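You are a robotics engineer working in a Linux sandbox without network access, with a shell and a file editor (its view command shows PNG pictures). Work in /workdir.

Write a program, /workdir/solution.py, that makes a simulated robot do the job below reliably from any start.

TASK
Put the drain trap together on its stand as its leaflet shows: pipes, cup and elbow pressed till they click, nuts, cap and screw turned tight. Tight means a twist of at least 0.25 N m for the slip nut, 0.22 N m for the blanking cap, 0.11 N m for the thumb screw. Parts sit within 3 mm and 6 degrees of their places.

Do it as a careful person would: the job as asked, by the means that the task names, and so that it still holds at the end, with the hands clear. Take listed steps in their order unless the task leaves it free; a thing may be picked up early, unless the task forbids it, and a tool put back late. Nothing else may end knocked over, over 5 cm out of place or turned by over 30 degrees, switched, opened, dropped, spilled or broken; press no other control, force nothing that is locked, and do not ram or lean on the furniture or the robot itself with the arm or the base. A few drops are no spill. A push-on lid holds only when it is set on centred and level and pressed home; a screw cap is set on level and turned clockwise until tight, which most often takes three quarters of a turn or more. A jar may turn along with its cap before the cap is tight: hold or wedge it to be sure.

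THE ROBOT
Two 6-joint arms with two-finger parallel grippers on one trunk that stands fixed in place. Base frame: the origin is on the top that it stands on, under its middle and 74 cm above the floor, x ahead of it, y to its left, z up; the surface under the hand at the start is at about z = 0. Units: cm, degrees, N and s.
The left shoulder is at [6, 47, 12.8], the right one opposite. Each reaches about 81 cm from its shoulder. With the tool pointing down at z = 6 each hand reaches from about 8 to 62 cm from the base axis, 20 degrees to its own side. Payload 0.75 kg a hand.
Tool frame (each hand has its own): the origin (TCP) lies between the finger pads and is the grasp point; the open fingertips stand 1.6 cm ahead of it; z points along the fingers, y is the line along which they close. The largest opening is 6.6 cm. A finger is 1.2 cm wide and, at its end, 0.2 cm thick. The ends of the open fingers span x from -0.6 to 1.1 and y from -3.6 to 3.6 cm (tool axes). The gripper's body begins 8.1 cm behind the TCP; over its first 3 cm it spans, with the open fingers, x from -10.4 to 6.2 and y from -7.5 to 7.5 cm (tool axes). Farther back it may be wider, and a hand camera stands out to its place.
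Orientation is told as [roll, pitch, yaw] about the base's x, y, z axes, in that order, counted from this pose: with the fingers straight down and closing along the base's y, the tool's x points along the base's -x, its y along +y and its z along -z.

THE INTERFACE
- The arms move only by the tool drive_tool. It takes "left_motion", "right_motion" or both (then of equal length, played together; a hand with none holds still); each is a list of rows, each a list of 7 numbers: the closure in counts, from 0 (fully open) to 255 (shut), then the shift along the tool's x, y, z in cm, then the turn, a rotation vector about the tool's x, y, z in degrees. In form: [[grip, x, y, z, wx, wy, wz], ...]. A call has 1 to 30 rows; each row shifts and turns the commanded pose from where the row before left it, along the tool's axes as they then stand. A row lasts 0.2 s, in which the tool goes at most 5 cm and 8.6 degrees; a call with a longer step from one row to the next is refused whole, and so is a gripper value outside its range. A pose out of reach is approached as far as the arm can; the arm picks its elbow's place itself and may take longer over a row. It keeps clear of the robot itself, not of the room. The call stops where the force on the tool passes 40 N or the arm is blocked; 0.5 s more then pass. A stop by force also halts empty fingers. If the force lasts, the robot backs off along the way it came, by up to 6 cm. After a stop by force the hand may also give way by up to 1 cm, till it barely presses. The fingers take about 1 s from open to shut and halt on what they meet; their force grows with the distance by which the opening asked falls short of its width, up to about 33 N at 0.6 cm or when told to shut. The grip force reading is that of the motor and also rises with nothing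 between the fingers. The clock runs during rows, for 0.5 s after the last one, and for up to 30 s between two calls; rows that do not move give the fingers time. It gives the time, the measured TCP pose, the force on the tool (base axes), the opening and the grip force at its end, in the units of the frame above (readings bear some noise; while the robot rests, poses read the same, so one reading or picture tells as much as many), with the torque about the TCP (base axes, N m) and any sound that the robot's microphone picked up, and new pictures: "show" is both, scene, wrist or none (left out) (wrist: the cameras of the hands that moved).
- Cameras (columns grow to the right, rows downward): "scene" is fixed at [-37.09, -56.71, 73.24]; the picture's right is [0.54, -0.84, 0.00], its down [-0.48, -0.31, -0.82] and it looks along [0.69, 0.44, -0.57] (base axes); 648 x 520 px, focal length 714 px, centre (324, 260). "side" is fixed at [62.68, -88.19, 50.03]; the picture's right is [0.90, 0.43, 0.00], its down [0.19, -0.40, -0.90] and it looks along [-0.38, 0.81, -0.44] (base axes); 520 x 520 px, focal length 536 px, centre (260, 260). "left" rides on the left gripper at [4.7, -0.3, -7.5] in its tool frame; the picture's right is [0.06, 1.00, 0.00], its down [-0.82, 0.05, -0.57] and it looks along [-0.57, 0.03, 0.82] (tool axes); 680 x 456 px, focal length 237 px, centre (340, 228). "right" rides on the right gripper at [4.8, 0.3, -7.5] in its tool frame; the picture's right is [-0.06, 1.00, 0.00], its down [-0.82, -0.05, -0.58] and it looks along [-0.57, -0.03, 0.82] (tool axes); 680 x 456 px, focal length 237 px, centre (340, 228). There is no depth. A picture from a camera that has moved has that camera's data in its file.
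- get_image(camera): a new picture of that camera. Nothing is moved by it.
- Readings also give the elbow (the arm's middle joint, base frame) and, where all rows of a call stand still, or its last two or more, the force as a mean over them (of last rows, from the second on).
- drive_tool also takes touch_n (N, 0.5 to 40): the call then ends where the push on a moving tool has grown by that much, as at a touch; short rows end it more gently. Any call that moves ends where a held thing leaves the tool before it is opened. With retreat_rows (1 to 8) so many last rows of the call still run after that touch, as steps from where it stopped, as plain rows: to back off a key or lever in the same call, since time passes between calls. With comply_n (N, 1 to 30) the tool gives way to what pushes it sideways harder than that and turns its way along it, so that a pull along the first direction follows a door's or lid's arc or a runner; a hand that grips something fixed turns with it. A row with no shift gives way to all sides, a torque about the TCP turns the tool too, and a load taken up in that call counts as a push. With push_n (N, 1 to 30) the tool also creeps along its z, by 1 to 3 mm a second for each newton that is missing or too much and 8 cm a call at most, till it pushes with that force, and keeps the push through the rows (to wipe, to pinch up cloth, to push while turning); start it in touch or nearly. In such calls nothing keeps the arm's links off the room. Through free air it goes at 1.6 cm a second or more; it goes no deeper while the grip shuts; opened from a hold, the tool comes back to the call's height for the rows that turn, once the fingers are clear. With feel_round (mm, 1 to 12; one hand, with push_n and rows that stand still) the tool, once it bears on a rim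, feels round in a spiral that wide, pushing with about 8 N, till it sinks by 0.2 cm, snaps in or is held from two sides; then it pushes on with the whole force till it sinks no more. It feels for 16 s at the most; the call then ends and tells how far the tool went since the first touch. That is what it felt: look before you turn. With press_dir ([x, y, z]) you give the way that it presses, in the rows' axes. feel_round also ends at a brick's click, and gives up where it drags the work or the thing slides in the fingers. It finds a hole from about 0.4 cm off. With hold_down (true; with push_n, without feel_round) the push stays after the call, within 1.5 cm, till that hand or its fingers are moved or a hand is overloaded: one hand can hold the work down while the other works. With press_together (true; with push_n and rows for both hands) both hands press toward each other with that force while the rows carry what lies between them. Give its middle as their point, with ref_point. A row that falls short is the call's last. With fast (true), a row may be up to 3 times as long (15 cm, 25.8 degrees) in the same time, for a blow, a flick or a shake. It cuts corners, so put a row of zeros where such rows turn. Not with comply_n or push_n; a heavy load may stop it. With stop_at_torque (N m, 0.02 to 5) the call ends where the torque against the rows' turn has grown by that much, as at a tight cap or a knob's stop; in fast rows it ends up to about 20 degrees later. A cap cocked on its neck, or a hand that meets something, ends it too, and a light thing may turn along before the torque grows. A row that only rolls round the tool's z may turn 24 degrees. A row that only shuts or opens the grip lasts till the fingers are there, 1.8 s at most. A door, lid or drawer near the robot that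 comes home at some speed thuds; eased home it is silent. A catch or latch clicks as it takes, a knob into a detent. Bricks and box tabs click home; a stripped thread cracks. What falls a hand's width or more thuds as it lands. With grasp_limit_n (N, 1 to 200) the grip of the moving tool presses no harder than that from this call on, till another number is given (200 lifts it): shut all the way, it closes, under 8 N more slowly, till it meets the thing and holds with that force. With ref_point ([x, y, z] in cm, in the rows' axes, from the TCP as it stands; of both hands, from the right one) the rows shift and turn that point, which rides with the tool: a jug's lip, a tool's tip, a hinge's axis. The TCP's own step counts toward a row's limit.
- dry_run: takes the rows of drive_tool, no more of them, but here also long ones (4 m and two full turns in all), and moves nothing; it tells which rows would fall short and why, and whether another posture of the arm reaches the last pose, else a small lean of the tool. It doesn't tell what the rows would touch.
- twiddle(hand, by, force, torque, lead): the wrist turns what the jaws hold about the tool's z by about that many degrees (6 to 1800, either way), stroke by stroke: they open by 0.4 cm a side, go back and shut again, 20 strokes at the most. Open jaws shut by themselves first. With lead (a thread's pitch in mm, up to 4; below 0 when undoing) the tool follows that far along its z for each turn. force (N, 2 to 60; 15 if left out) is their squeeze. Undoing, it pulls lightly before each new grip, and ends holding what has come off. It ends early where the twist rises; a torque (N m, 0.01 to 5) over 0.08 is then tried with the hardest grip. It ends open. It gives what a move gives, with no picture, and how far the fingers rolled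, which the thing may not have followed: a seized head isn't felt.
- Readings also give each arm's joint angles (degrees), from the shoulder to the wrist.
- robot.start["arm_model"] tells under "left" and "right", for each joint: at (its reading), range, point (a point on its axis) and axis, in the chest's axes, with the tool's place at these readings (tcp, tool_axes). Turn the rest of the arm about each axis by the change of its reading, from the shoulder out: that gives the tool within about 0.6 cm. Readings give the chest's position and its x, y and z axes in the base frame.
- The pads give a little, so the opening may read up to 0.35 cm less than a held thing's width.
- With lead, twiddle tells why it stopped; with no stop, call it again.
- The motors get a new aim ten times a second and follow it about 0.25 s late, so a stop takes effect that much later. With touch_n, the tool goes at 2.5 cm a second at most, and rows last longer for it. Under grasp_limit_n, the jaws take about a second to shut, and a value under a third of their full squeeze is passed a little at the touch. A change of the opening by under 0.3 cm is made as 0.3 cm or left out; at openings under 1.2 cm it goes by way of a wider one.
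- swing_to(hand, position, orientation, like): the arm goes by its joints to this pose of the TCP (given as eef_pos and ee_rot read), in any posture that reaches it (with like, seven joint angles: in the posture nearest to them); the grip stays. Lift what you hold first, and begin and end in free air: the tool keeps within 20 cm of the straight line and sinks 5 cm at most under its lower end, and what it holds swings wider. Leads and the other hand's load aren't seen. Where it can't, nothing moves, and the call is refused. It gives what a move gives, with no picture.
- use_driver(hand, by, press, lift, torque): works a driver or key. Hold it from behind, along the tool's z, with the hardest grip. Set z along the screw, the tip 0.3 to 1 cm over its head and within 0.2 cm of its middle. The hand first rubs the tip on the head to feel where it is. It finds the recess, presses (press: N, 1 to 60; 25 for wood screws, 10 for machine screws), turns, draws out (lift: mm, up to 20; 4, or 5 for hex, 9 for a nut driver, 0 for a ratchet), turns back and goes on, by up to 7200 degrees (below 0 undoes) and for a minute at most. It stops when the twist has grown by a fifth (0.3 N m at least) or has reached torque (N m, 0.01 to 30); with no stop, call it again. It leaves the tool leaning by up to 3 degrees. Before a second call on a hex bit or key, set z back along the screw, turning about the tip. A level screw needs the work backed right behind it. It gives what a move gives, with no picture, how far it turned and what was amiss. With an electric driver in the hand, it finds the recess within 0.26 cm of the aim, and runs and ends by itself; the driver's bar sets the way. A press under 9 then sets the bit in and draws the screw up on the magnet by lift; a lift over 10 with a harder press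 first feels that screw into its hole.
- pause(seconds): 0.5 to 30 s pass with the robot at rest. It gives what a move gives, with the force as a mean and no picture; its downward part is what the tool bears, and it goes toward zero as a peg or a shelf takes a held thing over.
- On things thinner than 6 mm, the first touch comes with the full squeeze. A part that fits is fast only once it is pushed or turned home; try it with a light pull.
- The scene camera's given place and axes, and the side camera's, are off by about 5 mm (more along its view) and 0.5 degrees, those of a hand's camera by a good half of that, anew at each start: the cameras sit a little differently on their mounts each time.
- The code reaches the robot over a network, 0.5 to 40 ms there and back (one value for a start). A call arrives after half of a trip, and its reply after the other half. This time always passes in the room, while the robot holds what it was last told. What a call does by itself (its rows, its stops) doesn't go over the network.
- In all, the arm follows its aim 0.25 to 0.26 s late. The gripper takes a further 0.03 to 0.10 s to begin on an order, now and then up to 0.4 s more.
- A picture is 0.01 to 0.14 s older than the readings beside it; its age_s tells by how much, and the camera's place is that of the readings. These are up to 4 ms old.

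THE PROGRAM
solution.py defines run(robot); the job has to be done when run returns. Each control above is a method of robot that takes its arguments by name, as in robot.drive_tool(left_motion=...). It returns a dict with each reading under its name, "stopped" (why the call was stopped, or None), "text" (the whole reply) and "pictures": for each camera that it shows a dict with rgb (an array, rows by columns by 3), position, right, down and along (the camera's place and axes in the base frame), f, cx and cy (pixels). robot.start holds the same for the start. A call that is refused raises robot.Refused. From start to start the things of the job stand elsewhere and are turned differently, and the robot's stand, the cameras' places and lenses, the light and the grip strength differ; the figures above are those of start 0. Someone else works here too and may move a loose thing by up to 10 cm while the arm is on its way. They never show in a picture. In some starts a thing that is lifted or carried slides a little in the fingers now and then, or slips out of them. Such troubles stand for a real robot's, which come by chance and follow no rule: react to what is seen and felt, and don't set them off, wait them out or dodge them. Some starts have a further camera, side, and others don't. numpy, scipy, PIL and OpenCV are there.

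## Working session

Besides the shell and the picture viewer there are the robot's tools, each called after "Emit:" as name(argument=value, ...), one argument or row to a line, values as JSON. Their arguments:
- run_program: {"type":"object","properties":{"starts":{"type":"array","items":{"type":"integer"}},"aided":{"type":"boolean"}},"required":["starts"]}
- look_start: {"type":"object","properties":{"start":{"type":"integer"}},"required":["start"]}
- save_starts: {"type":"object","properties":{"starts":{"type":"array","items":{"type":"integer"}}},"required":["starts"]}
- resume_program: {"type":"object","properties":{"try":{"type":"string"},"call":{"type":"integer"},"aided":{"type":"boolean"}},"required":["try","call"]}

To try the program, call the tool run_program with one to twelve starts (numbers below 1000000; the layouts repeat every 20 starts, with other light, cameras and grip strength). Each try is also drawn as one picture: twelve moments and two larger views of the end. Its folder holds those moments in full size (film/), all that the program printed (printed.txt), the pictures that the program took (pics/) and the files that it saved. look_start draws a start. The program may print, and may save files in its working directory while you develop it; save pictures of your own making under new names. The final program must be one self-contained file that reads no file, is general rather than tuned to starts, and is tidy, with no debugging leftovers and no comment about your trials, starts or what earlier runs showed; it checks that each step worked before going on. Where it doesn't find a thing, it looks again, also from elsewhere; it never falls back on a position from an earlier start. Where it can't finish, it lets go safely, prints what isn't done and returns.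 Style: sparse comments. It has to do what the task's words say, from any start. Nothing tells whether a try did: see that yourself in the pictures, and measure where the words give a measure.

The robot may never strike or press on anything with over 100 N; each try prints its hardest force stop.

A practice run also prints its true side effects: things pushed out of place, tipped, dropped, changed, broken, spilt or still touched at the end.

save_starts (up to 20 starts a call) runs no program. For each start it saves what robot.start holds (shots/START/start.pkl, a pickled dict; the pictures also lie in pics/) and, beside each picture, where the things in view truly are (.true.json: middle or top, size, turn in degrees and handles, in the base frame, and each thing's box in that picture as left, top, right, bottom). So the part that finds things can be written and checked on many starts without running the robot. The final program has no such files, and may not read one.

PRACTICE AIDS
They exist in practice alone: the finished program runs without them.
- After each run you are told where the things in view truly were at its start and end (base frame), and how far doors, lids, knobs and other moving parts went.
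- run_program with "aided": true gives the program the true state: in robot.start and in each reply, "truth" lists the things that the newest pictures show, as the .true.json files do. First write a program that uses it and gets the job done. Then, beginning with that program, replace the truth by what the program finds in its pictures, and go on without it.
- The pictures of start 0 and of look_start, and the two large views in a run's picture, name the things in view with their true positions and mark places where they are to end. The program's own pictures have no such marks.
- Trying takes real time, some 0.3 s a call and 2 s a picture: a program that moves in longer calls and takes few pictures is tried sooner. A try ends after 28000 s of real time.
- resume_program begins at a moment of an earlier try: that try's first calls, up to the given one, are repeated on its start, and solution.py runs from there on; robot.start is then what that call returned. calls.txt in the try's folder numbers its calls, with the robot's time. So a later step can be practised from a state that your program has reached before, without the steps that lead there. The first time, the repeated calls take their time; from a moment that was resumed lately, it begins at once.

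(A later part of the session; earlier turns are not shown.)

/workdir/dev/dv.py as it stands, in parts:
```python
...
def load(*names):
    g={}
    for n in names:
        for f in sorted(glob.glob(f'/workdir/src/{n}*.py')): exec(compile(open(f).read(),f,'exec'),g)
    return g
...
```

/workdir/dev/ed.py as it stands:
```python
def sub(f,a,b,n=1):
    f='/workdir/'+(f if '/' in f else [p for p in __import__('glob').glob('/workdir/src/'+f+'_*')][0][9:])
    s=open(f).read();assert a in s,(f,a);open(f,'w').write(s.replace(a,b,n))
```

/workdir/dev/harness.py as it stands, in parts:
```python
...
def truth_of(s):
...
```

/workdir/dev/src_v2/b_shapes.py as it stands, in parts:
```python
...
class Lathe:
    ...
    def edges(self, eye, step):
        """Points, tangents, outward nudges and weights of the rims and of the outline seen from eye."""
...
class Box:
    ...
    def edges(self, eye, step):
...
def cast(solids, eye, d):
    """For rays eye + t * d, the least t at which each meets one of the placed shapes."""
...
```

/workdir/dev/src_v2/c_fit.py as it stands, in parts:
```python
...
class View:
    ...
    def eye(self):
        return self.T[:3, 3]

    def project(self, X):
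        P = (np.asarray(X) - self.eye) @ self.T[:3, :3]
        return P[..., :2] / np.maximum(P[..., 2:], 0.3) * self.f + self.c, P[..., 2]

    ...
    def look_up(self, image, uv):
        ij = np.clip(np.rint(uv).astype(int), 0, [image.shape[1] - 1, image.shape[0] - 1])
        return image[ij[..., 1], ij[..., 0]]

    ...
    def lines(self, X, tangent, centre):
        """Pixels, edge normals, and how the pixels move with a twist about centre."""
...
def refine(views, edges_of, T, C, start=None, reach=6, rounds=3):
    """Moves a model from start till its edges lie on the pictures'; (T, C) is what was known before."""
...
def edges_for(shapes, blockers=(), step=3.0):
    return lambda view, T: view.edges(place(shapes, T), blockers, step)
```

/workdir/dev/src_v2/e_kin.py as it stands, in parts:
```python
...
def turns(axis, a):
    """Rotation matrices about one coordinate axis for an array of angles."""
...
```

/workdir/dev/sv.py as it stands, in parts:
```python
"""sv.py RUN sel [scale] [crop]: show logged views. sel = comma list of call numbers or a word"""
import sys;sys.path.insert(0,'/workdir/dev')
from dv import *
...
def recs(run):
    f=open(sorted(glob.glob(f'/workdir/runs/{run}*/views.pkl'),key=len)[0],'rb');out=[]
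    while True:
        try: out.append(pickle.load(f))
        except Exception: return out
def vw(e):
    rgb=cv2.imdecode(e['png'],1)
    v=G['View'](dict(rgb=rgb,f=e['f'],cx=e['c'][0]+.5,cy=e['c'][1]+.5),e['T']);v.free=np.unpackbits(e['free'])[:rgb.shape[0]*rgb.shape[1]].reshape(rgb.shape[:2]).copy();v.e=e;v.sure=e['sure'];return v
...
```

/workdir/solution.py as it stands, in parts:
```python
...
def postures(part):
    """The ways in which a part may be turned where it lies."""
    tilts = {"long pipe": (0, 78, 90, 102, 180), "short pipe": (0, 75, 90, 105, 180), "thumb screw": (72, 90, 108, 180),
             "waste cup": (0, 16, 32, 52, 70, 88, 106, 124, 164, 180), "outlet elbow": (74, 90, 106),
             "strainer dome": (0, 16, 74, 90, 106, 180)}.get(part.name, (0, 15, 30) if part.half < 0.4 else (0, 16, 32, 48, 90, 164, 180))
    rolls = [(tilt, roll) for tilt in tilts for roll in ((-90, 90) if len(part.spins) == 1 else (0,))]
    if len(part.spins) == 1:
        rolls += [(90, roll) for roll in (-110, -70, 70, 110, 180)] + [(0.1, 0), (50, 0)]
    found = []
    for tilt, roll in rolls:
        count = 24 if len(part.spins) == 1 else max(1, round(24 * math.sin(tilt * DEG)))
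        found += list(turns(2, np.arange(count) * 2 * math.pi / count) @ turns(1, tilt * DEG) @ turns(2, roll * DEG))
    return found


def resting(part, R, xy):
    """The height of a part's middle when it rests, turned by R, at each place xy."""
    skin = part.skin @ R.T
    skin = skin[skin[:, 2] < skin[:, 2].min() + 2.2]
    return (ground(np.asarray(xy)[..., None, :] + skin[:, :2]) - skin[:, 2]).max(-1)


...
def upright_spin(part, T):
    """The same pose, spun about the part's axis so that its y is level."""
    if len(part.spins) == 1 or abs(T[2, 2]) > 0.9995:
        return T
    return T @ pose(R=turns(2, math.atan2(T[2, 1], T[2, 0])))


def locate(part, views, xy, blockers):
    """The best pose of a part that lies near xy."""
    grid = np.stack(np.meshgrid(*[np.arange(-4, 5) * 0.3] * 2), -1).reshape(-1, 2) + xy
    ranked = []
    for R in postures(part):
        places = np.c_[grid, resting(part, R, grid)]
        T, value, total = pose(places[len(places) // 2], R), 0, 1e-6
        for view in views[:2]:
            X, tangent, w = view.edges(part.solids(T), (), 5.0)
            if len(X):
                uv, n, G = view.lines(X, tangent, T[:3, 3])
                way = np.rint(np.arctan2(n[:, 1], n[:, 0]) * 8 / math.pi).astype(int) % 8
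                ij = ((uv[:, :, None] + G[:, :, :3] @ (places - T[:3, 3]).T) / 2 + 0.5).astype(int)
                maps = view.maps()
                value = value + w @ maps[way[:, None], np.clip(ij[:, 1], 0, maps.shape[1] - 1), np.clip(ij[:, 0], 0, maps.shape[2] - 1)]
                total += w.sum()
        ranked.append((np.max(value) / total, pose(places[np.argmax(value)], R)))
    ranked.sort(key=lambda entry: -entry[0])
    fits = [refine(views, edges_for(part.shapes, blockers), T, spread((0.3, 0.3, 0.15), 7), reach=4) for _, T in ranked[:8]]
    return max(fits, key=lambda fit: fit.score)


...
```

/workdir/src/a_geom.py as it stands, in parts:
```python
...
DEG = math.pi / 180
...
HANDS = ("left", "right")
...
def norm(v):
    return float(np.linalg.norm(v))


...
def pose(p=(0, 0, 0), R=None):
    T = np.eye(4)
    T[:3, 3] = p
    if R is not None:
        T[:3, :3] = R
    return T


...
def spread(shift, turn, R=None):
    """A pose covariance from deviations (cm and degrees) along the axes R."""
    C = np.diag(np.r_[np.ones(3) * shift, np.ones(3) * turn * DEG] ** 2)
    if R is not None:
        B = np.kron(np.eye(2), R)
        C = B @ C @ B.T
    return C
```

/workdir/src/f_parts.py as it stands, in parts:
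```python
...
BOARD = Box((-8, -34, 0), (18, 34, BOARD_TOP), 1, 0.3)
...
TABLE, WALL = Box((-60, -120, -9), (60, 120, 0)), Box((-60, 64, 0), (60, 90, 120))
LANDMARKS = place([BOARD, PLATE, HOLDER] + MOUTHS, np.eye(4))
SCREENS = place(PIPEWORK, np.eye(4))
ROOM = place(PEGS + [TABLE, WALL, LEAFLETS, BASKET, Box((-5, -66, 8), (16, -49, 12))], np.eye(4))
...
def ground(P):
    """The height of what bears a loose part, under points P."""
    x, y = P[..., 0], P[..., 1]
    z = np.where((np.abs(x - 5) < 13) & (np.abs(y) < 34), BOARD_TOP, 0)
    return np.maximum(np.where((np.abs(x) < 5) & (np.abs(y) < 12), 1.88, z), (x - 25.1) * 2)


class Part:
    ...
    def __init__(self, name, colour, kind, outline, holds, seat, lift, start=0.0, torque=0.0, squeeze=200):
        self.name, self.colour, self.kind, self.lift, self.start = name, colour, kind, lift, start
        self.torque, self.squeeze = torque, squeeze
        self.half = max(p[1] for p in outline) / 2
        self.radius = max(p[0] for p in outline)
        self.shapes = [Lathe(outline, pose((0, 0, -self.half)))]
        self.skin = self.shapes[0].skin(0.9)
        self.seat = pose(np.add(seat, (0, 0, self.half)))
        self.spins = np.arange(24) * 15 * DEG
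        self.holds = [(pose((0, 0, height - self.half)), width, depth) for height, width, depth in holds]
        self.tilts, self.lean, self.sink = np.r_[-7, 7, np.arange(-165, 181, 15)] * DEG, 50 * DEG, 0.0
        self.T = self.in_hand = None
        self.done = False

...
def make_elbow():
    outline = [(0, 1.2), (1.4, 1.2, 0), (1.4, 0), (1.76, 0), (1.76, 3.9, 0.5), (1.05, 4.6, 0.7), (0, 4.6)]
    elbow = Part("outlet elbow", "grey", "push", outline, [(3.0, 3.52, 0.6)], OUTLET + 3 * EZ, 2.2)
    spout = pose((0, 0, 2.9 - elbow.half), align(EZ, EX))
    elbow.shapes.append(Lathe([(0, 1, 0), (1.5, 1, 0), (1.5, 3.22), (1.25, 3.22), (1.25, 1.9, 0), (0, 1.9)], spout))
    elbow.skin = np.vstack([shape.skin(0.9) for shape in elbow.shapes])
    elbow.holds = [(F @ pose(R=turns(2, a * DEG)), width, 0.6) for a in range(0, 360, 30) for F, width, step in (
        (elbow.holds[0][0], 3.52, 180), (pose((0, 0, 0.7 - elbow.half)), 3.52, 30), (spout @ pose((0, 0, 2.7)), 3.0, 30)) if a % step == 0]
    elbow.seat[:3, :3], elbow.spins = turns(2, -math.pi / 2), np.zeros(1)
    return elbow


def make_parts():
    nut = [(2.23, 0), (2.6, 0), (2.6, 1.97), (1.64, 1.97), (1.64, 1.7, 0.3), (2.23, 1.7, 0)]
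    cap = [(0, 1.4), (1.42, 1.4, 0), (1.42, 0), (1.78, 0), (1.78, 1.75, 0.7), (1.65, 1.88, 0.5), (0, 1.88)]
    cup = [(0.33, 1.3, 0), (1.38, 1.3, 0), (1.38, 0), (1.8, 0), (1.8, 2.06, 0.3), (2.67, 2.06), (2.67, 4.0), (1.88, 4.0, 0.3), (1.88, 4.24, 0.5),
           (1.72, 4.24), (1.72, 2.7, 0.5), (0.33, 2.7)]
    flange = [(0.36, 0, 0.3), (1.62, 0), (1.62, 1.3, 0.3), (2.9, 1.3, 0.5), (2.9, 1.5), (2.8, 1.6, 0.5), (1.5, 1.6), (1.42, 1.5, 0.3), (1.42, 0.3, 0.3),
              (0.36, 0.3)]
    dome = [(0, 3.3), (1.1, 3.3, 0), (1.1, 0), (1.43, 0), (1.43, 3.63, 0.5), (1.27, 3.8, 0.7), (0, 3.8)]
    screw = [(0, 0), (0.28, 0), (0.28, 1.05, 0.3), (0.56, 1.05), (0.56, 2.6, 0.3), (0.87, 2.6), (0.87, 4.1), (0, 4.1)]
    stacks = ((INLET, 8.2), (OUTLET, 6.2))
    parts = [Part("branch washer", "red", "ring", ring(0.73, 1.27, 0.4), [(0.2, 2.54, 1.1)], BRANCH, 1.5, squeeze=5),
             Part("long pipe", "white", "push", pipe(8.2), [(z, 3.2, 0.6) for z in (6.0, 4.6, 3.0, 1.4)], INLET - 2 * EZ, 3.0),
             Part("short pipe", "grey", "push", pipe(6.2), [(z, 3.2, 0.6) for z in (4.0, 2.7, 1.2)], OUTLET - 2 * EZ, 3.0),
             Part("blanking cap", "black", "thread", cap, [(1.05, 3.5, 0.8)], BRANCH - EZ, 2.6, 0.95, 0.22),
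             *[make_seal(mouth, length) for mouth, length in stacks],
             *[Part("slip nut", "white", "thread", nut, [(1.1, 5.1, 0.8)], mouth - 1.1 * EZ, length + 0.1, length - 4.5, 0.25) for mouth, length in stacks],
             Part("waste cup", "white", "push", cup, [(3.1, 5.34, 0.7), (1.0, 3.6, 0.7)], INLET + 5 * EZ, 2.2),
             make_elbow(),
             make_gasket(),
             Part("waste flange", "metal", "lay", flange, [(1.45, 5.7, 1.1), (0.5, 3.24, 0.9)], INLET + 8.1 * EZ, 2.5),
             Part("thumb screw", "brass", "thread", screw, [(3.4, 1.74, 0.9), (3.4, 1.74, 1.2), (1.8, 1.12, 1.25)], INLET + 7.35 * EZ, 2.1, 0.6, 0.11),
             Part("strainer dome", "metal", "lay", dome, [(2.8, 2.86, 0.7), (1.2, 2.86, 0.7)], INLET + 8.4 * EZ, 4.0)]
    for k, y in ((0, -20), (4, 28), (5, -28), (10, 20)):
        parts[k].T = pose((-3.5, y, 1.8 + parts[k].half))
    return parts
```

View /workdir/v/s.png

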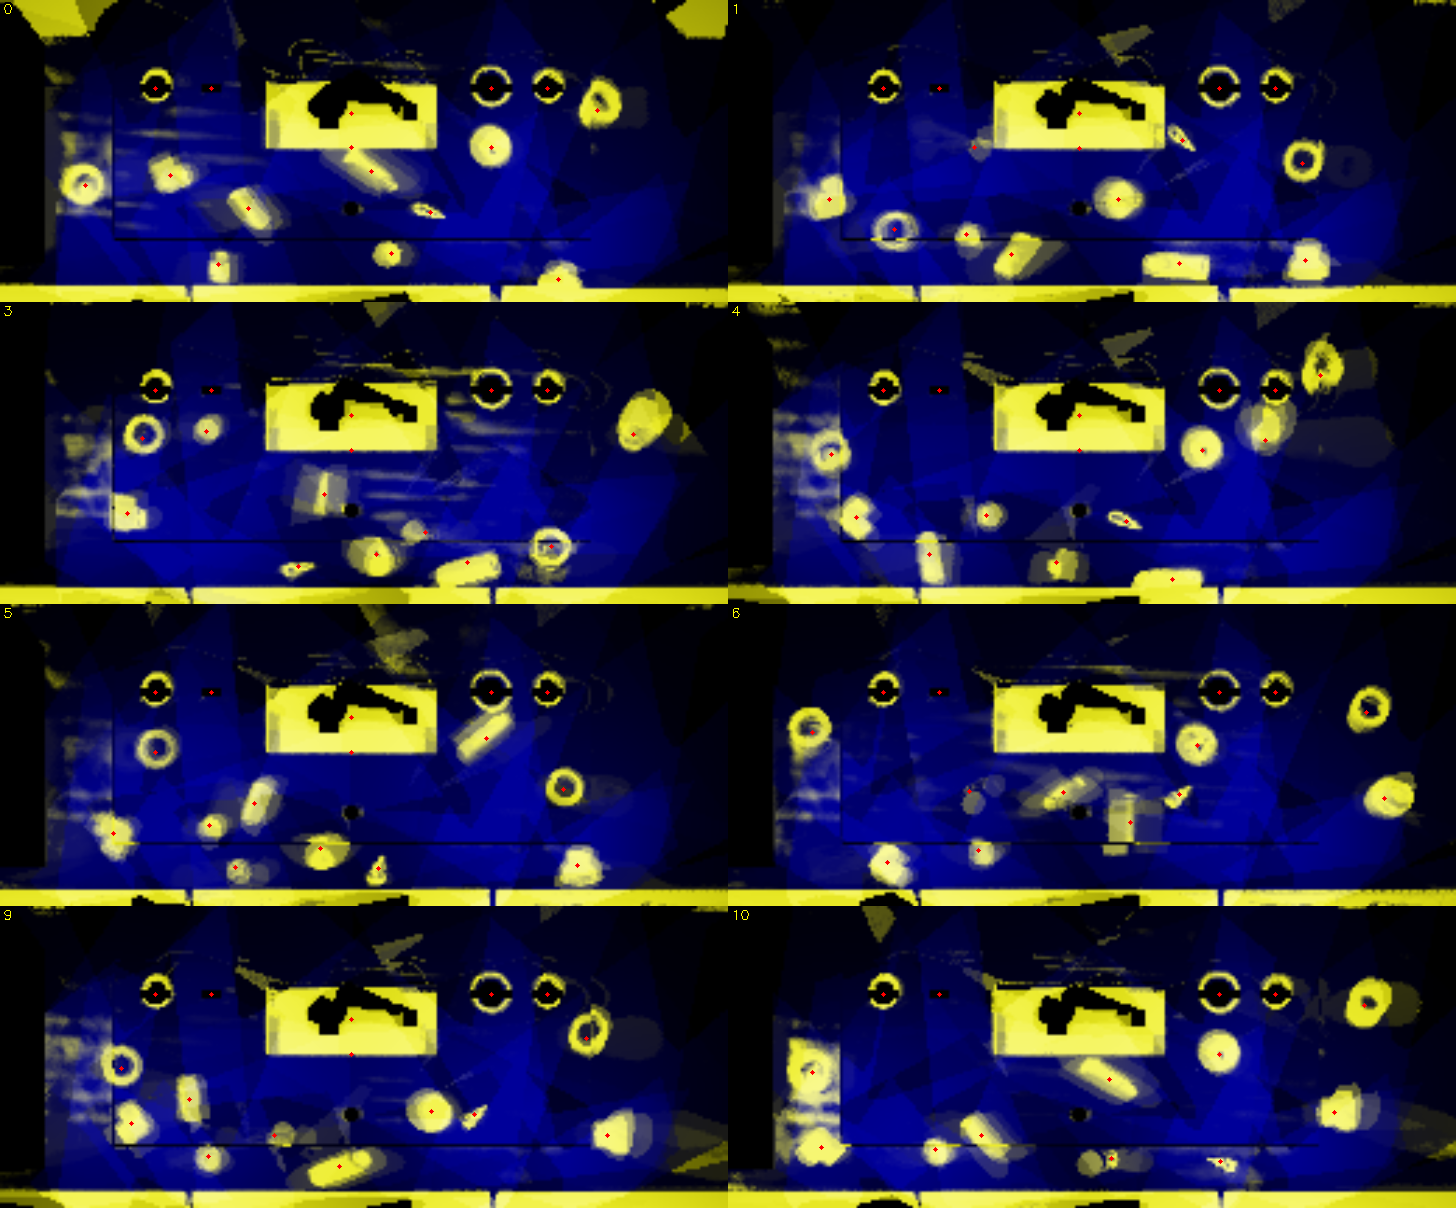

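```bash
cd /workdir; cat > src/i_find.py <<'EOF'


# ---------------------------------------------------------------- finding loose parts

GRID = np.stack(np.meshgrid(np.arange(-26, 27, 0.4), np.arange(-56, 58, 0.4), indexing="ij"), -1)
BRIGHTNESS = {"white": (-0.25, 9), "grey": (-0.9, 0.25), "black": (-9, -0.55)}


def tints(view, uv):
    """Warmth, greenness and brightness at pixels, against those of the wooden board."""
    r, g, b = np.moveaxis(np.log(view.look_up(view.rgb, uv) + 6.0), -1, 0)
    return (r - b) / view.wood[0], g - (r + b) / 2 - view.wood[1], (r + g + b) / 3 - view.wood[2]


def likeness(view, uv, colour):
    warm, green, _ = tints(view, uv)
    if colour == "brass":
        return np.clip((warm - 1.25) / 0.4, 0, 1) * np.clip(green / 0.08, 0, 1)
    if colour == "red":
        return np.clip(-green / 0.1 - 2, 0, 1)
    if colour == "blue":
        return np.clip(-2 * warm - 0.6, 0, 1)
    return np.clip((0.75 - warm) / 0.3, 0, 1) * np.clip(2 * warm + 2, 0, 1)


def shows(view, P, solids):
    """Which of the points the picture shows, past the fingers and these solids."""
    uv, depth = view.project(P)
    seen = (view.look_up(view.free, uv) > 0) & (depth > 3)
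    seen[seen] = cast(solids + view.hidden_by, view.eye, P[seen] - view.eye) > 1
    return seen


def spots(views, colour, solids):
    """Places (strength, point) where the pictures agree on something of that colour."""
    found = []
    for height, least in ((0.3, 0.08), (1.0, 0.08)) if colour in ("red", "blue", "brass") else ((0.4, 0.2), (1.5, 0.2), (3.7, 0.17)):
        P = np.dstack([GRID, ground(GRID) + height]).reshape(-1, 3)
        votes, weights = np.zeros(len(P)), np.full(len(P), 0.15)
        for view in views:
            far = np.linalg.norm(P - view.eye, axis=1)
            k = np.flatnonzero(far < 60)
            k = k[shows(view, P[k], solids)]
            k = k[cast(solids, view.eye, P[k] - view.eye) * far[k] > far[k] + 0.8 * height * far[k] / (view.eye[2] - P[k, 2])]
            weights[k] += (20 / np.maximum(far[k], 20)) ** 2
            votes[k] += (20 / np.maximum(far[k], 20)) ** 2 * likeness(view, view.project(P[k])[0], colour)
        share = ((votes / weights) ** 2).reshape(GRID.shape[:2])
        blobs = cv2.GaussianBlur(share, (0, 0), 4.2 if height < 3 else 3)
        peaks = (blobs == cv2.dilate(blobs, np.ones((9, 9)))) & (blobs > least * (1 if height < 3 else 1.3))
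        found += list(zip(blobs[peaks], P[peaks.ravel()]))
    kept = []
    for strength, P in sorted(found, key=lambda spot: -spot[0]):
        if all(norm((P - other)[:2]) > 1.5 for _, other in kept):
            kept.append((strength, P))
    return kept


def postures(part):
    """The ways in which a part may be turned where it lies."""
    tilts = {"long pipe": (0, 78, 90, 102, 180), "short pipe": (0, 75, 90, 105, 180), "thumb screw": (72, 90, 108, 180),
             "waste cup": (0, 16, 32, 52, 70, 88, 106, 124, 164, 180), "outlet elbow": (74, 90, 106),
             "strainer dome": (0, 16, 74, 90, 106, 180)}.get(part.name, (0, 15, 30) if part.half < 0.4 else (0, 16, 32, 48, 90, 164, 180))
    rolls = [(tilt, roll) for tilt in tilts for roll in ((-90, 90) if len(part.spins) == 1 else (0,))]
    if len(part.spins) == 1:
        rolls += [(90, roll) for roll in (-110, -70, 70, 110, 180)] + [(0.1, 0), (50, 0)]
    found = []
    for tilt, roll in rolls:
        count = 24 if len(part.spins) == 1 else max(1, round(24 * math.sin(tilt * DEG)))
        found += list(turns(2, np.arange(count) * 2 * math.pi / count) @ turns(1, tilt * DEG) @ turns(2, roll * DEG))
    return found


def resting(part, R, xy):
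    """The height of a part's middle when it rests, turned by R, at each place xy."""
    skin = part.skin @ R.T
    skin = skin[skin[:, 2] < skin[:, 2].min() + 2.2]
    return (ground(np.asarray(xy)[..., None, :] + skin[:, :2]) - skin[:, 2]).max(-1)


def upright_spin(part, T):
    """The same pose, spun about the part's axis so that its y is level."""
    if len(part.spins) == 1 or abs(T[2, 2]) > 0.9995:
        return T
    return T @ pose(R=turns(2, math.atan2(T[2, 1], T[2, 0])))


def outline_cost(part, T, view, blockers):
    """How badly the colours in and round a part's outline agree with it."""
    (u, v), depth = view.project(T[:3, 3])
    steps = np.arange(-1, 1.001, 0.25 / (part.size + 0.8)) * (part.size + 0.8) * view.f * norm(T[:3, 3] - view.eye) / depth ** 2
    uv = np.stack(np.meshgrid(u + steps, v + steps), -1)
    rays = view.rays(uv).reshape(-1, 3)
    near = cast(part.solids(T), view.eye, rays)
    inside = np.isfinite(near).reshape(uv.shape[:2]).astype(np.uint8)
    clear = (view.look_up(view.free, uv) > 0) & (cast(blockers, view.eye, rays) > np.minimum(near, depth + 4)).reshape(inside.shape)
    rim = (cv2.dilate(inside, np.ones((7, 7))) > cv2.dilate(inside, np.ones((3, 3)))) & clear
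    inside = (inside > 0) & clear
    if inside.sum() < 8 or rim.sum() < 8:
        return 0.5, 0, 0, 0
    low, high = BRIGHTNESS.get(part.colour, (-9, 9))
    bright = float(np.median(tints(view, uv[inside])[2]))
    filled, spilt = (likeness(view, uv[mask], part.colour).mean() for mask in (inside, rim))
    need = 0.3 if part.colour == "metal" else 0.7
    return 0.6 * max(need - filled, 0) + 0.3 * spilt + 0.4 * max(low - bright, bright - high, 0), filled, spilt, bright


def locate(part, view, xy, blockers):
    """The best pose of a part that lies near xy."""
    grid = np.stack(np.meshgrid(*[np.arange(-6, 7) * 0.28] * 2), -1).reshape(-1, 2) + xy
    ranked, maps = [], view.maps()
    for R in postures(part):
        places = np.c_[grid, resting(part, R, grid)]
        T = pose(places[len(places) // 2], R)
        X, tangent, w = view.edges(part.solids(T), (), 5.0)
        if len(X):
            uv, n, G = view.lines(X, tangent, T[:3, 3])
            way = np.rint(np.arctan2(n[:, 1], n[:, 0]) * 8 / math.pi).astype(int) % 8
            ij = ((uv[:, :, None] + G[:, :, :3] @ (places - T[:3, 3]).T) / 2 + 0.5).astype(int)
            value = w @ maps[way[:, None], np.clip(ij[:, 1], 0, maps.shape[1] - 1), np.clip(ij[:, 0], 0, maps.shape[2] - 1)] / (w.sum() + 10)
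            ranked.append((value.max(), pose(places[np.argmax(value)], R)))
    ranked.sort(key=lambda entry: -entry[0])
    fits = [refine([view], edges_for(part.shapes, blockers), T, spread((0.3, 0.3, 0.2), 7), reach=4) for _, T in ranked[:10]]
    for fit in fits:
        fit.info = outline_cost(part, fit.T, view, blockers)
        fit.merit = fit.score * fit.count / (fit.count + 8) - fit.info[0]
    return max(fits, key=lambda fit: fit.merit, default=None)
EOF
cat > /tmp/e.py <<'EOF'
import sys;sys.path.insert(0,'/workdir/dev')
from ed import *
sub('f','''        self.radius = max(p[0] for p in outline)
''','''        self.radius = max(p[0] for p in outline)
        self.size = math.hypot(self.radius, self.half)
''')
EOF
python3 /tmp/e.py
cat > dev/d2.py <<'EOF'
import sys;sys.path.insert(0,'/workdir/dev')
from sv import *
G=load(*'abcdefghi');globals().update(G)
def views_of(s):
    R=recs(f'032_start{s}');V=[vw(e) for e in R]
    P=np.stack(np.meshgrid(np.arange(6,17),np.arange(-32,33),[.9]),-1).reshape(-1,3)
    for v in V: v.hidden_by=[];v.wood=(1,0,0);v.arm='left' if v.e['tools']['left'][0][:3,3].round(2).tolist() and norm(v.eye-v.e['tools']['left'][0][:3,3])<10 else 'right'
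    for a in HANDS:
        c=np.concatenate([np.array(tints(v,v.project(P[shows(v,P,LANDMARKS+SCREENS)])[0])).T for v in V[:12] if v.arm==a]);w=np.median(c,0)
        for v in V:
            if v.arm==a: v.wood=w
    return V
if __name__=='__main__':
  parts=make_parts();types={p.name:p for p in parts if p.T is None}
  for s in map(int,sys.argv[1:]):
    V=views_of(s);tr=[t for t in truth_of(s)[0] if t['name'] in types];t0=time.time()
    solids=[x for x in LANDMARKS+SCREENS+ROOM if x[0] not in(BOARD,TABLE)]+[x for p in parts if p.T is not None for x in p.solids()]
    S={c:spots(V[:12],c,solids) for c in('white','brass')}
    out=[];used=set()
    for t in tr:
        L=S['brass' if t['name']=='thumb screw' else 'white'];d=[norm((P-t['centre'])[:2]) for _,P in L];k=int(np.argmin(d)) if d else None
        out.append('%s %.1f/%.2f'%(t['name'].split()[1 if t['name'][-4:]!='pipe' else 0][:4],d[k],L[k][0]) if d else 'none')
    extra=['(%.0f %.0f %.1f %.2f)'%(*P,a) for c in S for a,P in S[c] if min(norm((P-t['centre'])[:2]) for t in tr)>3]
    print(s,'%.1fs'%(time.time()-t0),len(S['white']),len(S['brass']),' '.join(out),'\n    ',' '.join(extra))
EOF
python3 dev/d2.py 0 1 2 3 4 5 6 7 8 9 10 11
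```

```text
0 0.5s 0 0 none none none none none none none none none none 
     
1 0.5s 0 0 none none none none none none none none none none 
     
2 0.5s 0 0 none none none none none none none none none none 
     
3 0.5s 0 0 none none none none none none none none none none 
     
4 0.5s 0 0 none none none none none none none none none none 
     
5 0.5s 0 0 none none none none none none none none none none 
     
6 0.5s 0 0 none none none none none none none none none none 
     
7 0.5s 0 0 none none none none none none none none none none 
     
8 0.5s 0 0 none none none none none none none none none none 
     
9 0.5s 0 0 none none none none none none none none none none 
     
10 0.5s 0 0 none none none none none none none none none none 
     
11 0.5s 0 0 none none none none none none none none none none 
     
numpy/_core/fromnumeric.py:3860: RuntimeWarning: Mean of empty slice.
  return _methods._mean(a, axis=axis, dtype=dtype,
numpy/_core/_methods.py:136: RuntimeWarning: invalid value encountered in divide
  ret = um.true_divide(
```

```bash
cd /workdir; sed -i 's/\[.9\]),-1)/[.95]),-1)/' dev/d2.py; python3 dev/d2.py 0 1 2 3 4 5 6 7 8 9 10 11
```

```text
0 0.5s 30 1 flan 0.2/0.68 dome 0.8/0.44 long 0.7/0.41 shor 0.1/0.55 nut 0.0/0.48 nut 0.4/0.55 elbo 0.8/0.72 cap 0.2/0.38 cup 0.6/0.73 scre 0.6/0.18 
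     (2 2 2.3 0.81) (1 -8 2.3 0.80) (3 4 5.6 0.64) (4 -2 5.6 0.63) (-2 10 2.3 0.57) (0 -10 5.6 0.55) (-10 -40 3.7 0.49) (4 11 5.6 0.48) (-14 -42 1.5 0.40) (-9 47 3.7 0.38) (-15 -43 0.4 0.37) (-13 50 1.5 0.29) (-14 50 0.4 0.27) (24 -30 3.7 0.25) (-17 5 3.7 0.25) (24 -34 3.7 0.24) (24 -42 3.7 0.24) (24 18 3.7 0.23)
1 0.5s 28 1 flan 0.1/0.63 dome 0.1/0.36 long 1.6/0.70 shor 0.2/0.59 nut 0.5/0.31 nut 0.1/0.27 elbo 0.4/0.74 cap 0.3/0.35 cup 0.1/0.80 scre 0.5/0.21 
     (1 -8 2.3 0.81) (2 3 2.3 0.79) (3 4 5.6 0.64) (0 -10 5.6 0.57) (-2 10 2.3 0.57) (4 -2 5.6 0.57) (-16 -44 3.7 0.35) (-21 41 3.7 0.29) (-24 -2 3.7 0.28) (-20 -47 1.5 0.26) (24 -20 3.7 0.26) (-13 50 3.7 0.25) (-22 -48 0.4 0.25) (24 -42 3.7 0.24) (24 -33 3.7 0.22)
2 0.5s 36 1 flan 0.4/0.69 dome 0.0/0.48 long 0.7/0.72 shor 0.1/0.59 nut 0.4/0.41 nut 0.2/0.48 elbo 0.6/0.70 cap 0.4/0.33 cup 0.2/0.84 scre 0.9/0.21 
     (0 -8 2.3 0.77) (2 2 2.3 0.68) (3 9 2.3 0.60) (0 -10 5.6 0.58) (-2 10 2.3 0.54) (3 4 5.6 0.50) (4 -2 5.6 0.46) (-14 -41 3.7 0.42) (3 11 5.6 0.39) (-0 11 5.6 0.37) (-16 2 3.7 0.35) (-18 -44 1.5 0.34) (-4 9 5.6 0.31) (-20 -44 0.4 0.31) (-24 -56 3.7 0.29) (-22 42 3.7 0.28) (24 -20 3.7 0.28) (-20 2 1.5 0.27) (24 28 3.7 0.25) (24 -30 3.7 0.25) (-13 50 3.7 0.23) (24 35 3.7 0.23) (-26 -3 3.7 0.23)
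3 0.5s 32 1 flan 0.1/0.61 dome 0.1/0.46 long 1.3/0.60 shor 0.2/0.54 nut 0.4/0.39 nut 0.3/0.29 elbo 0.5/0.73 cap 0.1/0.34 cup 0.3/0.77 scre 0.6/0.21 
     (-0 -8 2.3 0.75) (2 2 2.3 0.66) (3 9 2.3 0.57) (0 -10 5.6 0.52) (3 4 5.6 0.48) (-14 -38 3.7 0.47) (4 -2 5.6 0.44) (-2 10 3.4 0.41) (27 32 4.9 0.39) (-23 -2 3.7 0.39) (27 29 3.8 0.38) (-19 -38 1.5 0.38) (25 28 3.7 0.37) (-21 -38 0.4 0.35) (-12 50 3.7 0.25) (-22 40 3.7 0.25) (24 -20 3.7 0.23) (24 -38 3.7 0.23)
4 0.5s 27 1 flan 0.2/0.67 dome 0.5/0.43 long 1.1/0.61 shor 0.2/0.64 nut 0.1/0.42 nut 0.3/0.49 elbo 0.7/0.72 cap 0.1/0.35 cup 0.1/0.82 scre 0.6/0.20 
     (1 -8 2.3 0.79) (2 2 2.3 0.79) (3 4 5.6 0.65) (0 -10 5.6 0.60) (3 10 5.6 0.57) (4 -2 5.6 0.55) (-14 -42 3.7 0.41) (-26 -2 3.7 0.34) (-18 -44 1.5 0.32) (-20 -45 0.4 0.30) (-2 9 5.6 0.27) (24 28 3.7 0.26) (-22 41 3.7 0.25) (24 -35 3.7 0.25)
5 0.5s 27 1 flan 0.4/0.54 dome 0.6/0.46 long 0.3/0.52 shor 0.2/0.55 nut 0.4/0.28 nut 0.4/0.27 elbo 0.1/0.74 cap 0.2/0.35 cup 0.3/0.79 scre 0.8/0.21 
     (1 -8 2.3 0.82) (2 3 2.3 0.80) (4 -1 5.6 0.60) (0 -10 5.6 0.59) (3 10 5.6 0.57) (-2 10 2.3 0.57) (-19 38 3.7 0.41) (-14 -42 3.7 0.40) (-18 -45 1.5 0.31) (-24 39 1.5 0.31) (-26 39 0.4 0.31) (-20 -46 0.4 0.29) (24 -37 3.7 0.27) (24 18 3.7 0.27) (-16 1 3.7 0.26) (-24 -6 3.7 0.25) (24 -7 3.7 0.22)
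6 0.5s 31 1 flan 0.1/0.55 dome 0.1/0.37 long 0.5/0.50 shor 0.2/0.46 nut 0.8/0.30 nut 0.6/0.39 elbo 0.8/0.76 cap 0.7/0.31 cup 0.9/0.58 scre 0.7/0.20 
     (1 -8 2.3 0.82) (2 3 2.3 0.80) (3 10 5.6 0.65) (3 4 5.6 0.65) (0 -10 5.6 0.59) (4 -2 5.6 0.59) (-2 10 2.3 0.59) (-18 35 3.7 0.52) (-20 37 1.5 0.48) (-22 38 0.4 0.45) (5 -38 3.7 0.40) (2 39 3.7 0.29) (-26 -11 3.7 0.27) (24 -19 3.7 0.26) (24 -36 3.7 0.25) (-2 8 5.6 0.25) (24 18 3.7 0.24) (24 -7 3.7 0.23)
7 0.5s 26 1 flan 0.2/0.63 dome 0.1/0.42 long 0.5/0.73 shor 0.9/0.54 nut 1.1/0.34 nut 0.4/0.29 elbo 0.5/0.68 cap 0.3/0.38 cup 0.4/0.79 scre 0.3/0.21 
     (1 -8 2.3 0.80) (2 3 2.3 0.78) (3 4 5.6 0.64) (-2 10 2.3 0.59) (0 -10 5.6 0.57) (4 -2 5.6 0.55) (11 5 4.6 0.51) (-14 -42 3.7 0.41) (24 28 3.7 0.37) (-19 -44 1.5 0.32) (-20 -45 0.4 0.29) (24 -20 3.7 0.28) (24 -38 3.7 0.24) (-2 8 5.6 0.24)
8 0.5s 35 1 flan 0.2/0.65 dome 0.3/0.48 long 0.4/0.46 shor 0.3/0.60 nut 0.2/0.34 nut 0.4/0.31 elbo 1.0/0.71 cap 0.2/0.35 cup 0.4/0.85 scre 0.6/0.21 
     (1 -8 2.3 0.72) (2 2 2.3 0.70) (2 9 2.3 0.60) (-2 10 2.3 0.57) (2 -10 5.6 0.56) (3 4 5.6 0.52) (4 -2 5.6 0.43) (-14 -42 3.7 0.41) (-18 -44 1.5 0.32) (23 5 3.7 0.30) (-20 -45 0.4 0.30) (24 -20 3.7 0.27) (-15 2 3.7 0.26) (24 27 3.7 0.26) (24 18 3.7 0.25) (-2 8 5.6 0.25) (24 -31 3.7 0.24) (24 -34 3.7 0.24) (24 -42 3.7 0.24)
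9 0.5s 26 1 flan 0.1/0.69 dome 0.2/0.47 long 0.9/0.59 shor 0.1/0.54 nut 0.5/0.33 nut 1.2/0.40 elbo 0.2/0.71 cap 0.4/0.36 cup 0.3/0.82 scre 0.3/0.19 
     (1 -8 2.3 0.79) (2 3 2.3 0.78) (0 -10 5.6 0.61) (3 4 5.6 0.61) (-2 10 2.3 0.58) (4 -2 5.6 0.54) (-15 -43 3.7 0.39) (-19 -45 1.5 0.30) (-22 41 3.7 0.29) (-21 -46 0.4 0.28) (24 -20 3.7 0.27) (24 -37 3.7 0.24) (-26 -3 3.7 0.24) (-12 50 3.7 0.23) (24 34 3.7 0.22)
10 0.5s 25 1 flan 0.2/0.67 dome 0.1/0.47 long 0.9/0.59 shor 0.5/0.59 nut 0.1/0.47 nut 0.8/0.72 elbo 0.3/0.77 cap 0.1/0.40 cup 0.2/0.81 scre 0.7/0.20 
     (-18 36 3.7 0.60) (-21 36 1.5 0.53) (-23 36 0.4 0.50) (1 40 3.7 0.46) (24 -52 3.7 0.32) (-23 -10 3.7 0.31) (24 25 3.7 0.30) (24 -36 3.7 0.29) (18 -43 3.7 0.28) (24 -16 3.7 0.27) (24 -8 3.7 0.27) (-26 14 3.7 0.26) (23 -56 0.4 0.24) (24 34 3.7 0.24) (23 -54 1.5 0.23)
11 0.5s 32 1 flan 0.3/0.56 dome 0.9/0.59 long 0.6/0.57 shor 0.2/0.55 nut 0.5/0.39 nut 1.0/0.49 elbo 0.8/0.74 cap 0.2/0.39 cup 0.3/0.85 scre 0.5/0.23 
     (1 -8 2.3 0.76) (2 3 2.3 0.76) (3 4 5.6 0.63) (-2 10 2.3 0.59) (0 -10 5.6 0.55) (4 -2 5.6 0.53) (-10 -40 3.7 0.47) (-14 -43 1.5 0.38) (24 26 3.7 0.35) (-9 46 3.7 0.35) (-16 4 3.7 0.34) (24 -20 3.7 0.27) (-2 8 5.6 0.25) (-21 2 1.5 0.25) (-12 48 1.5 0.25) (24 -36 3.7 0.24) (24 -42 3.7 0.24) (-14 49 0.4 0.24) (24 -25 3.7 0.23) (-26 2 0.4 0.21)
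```

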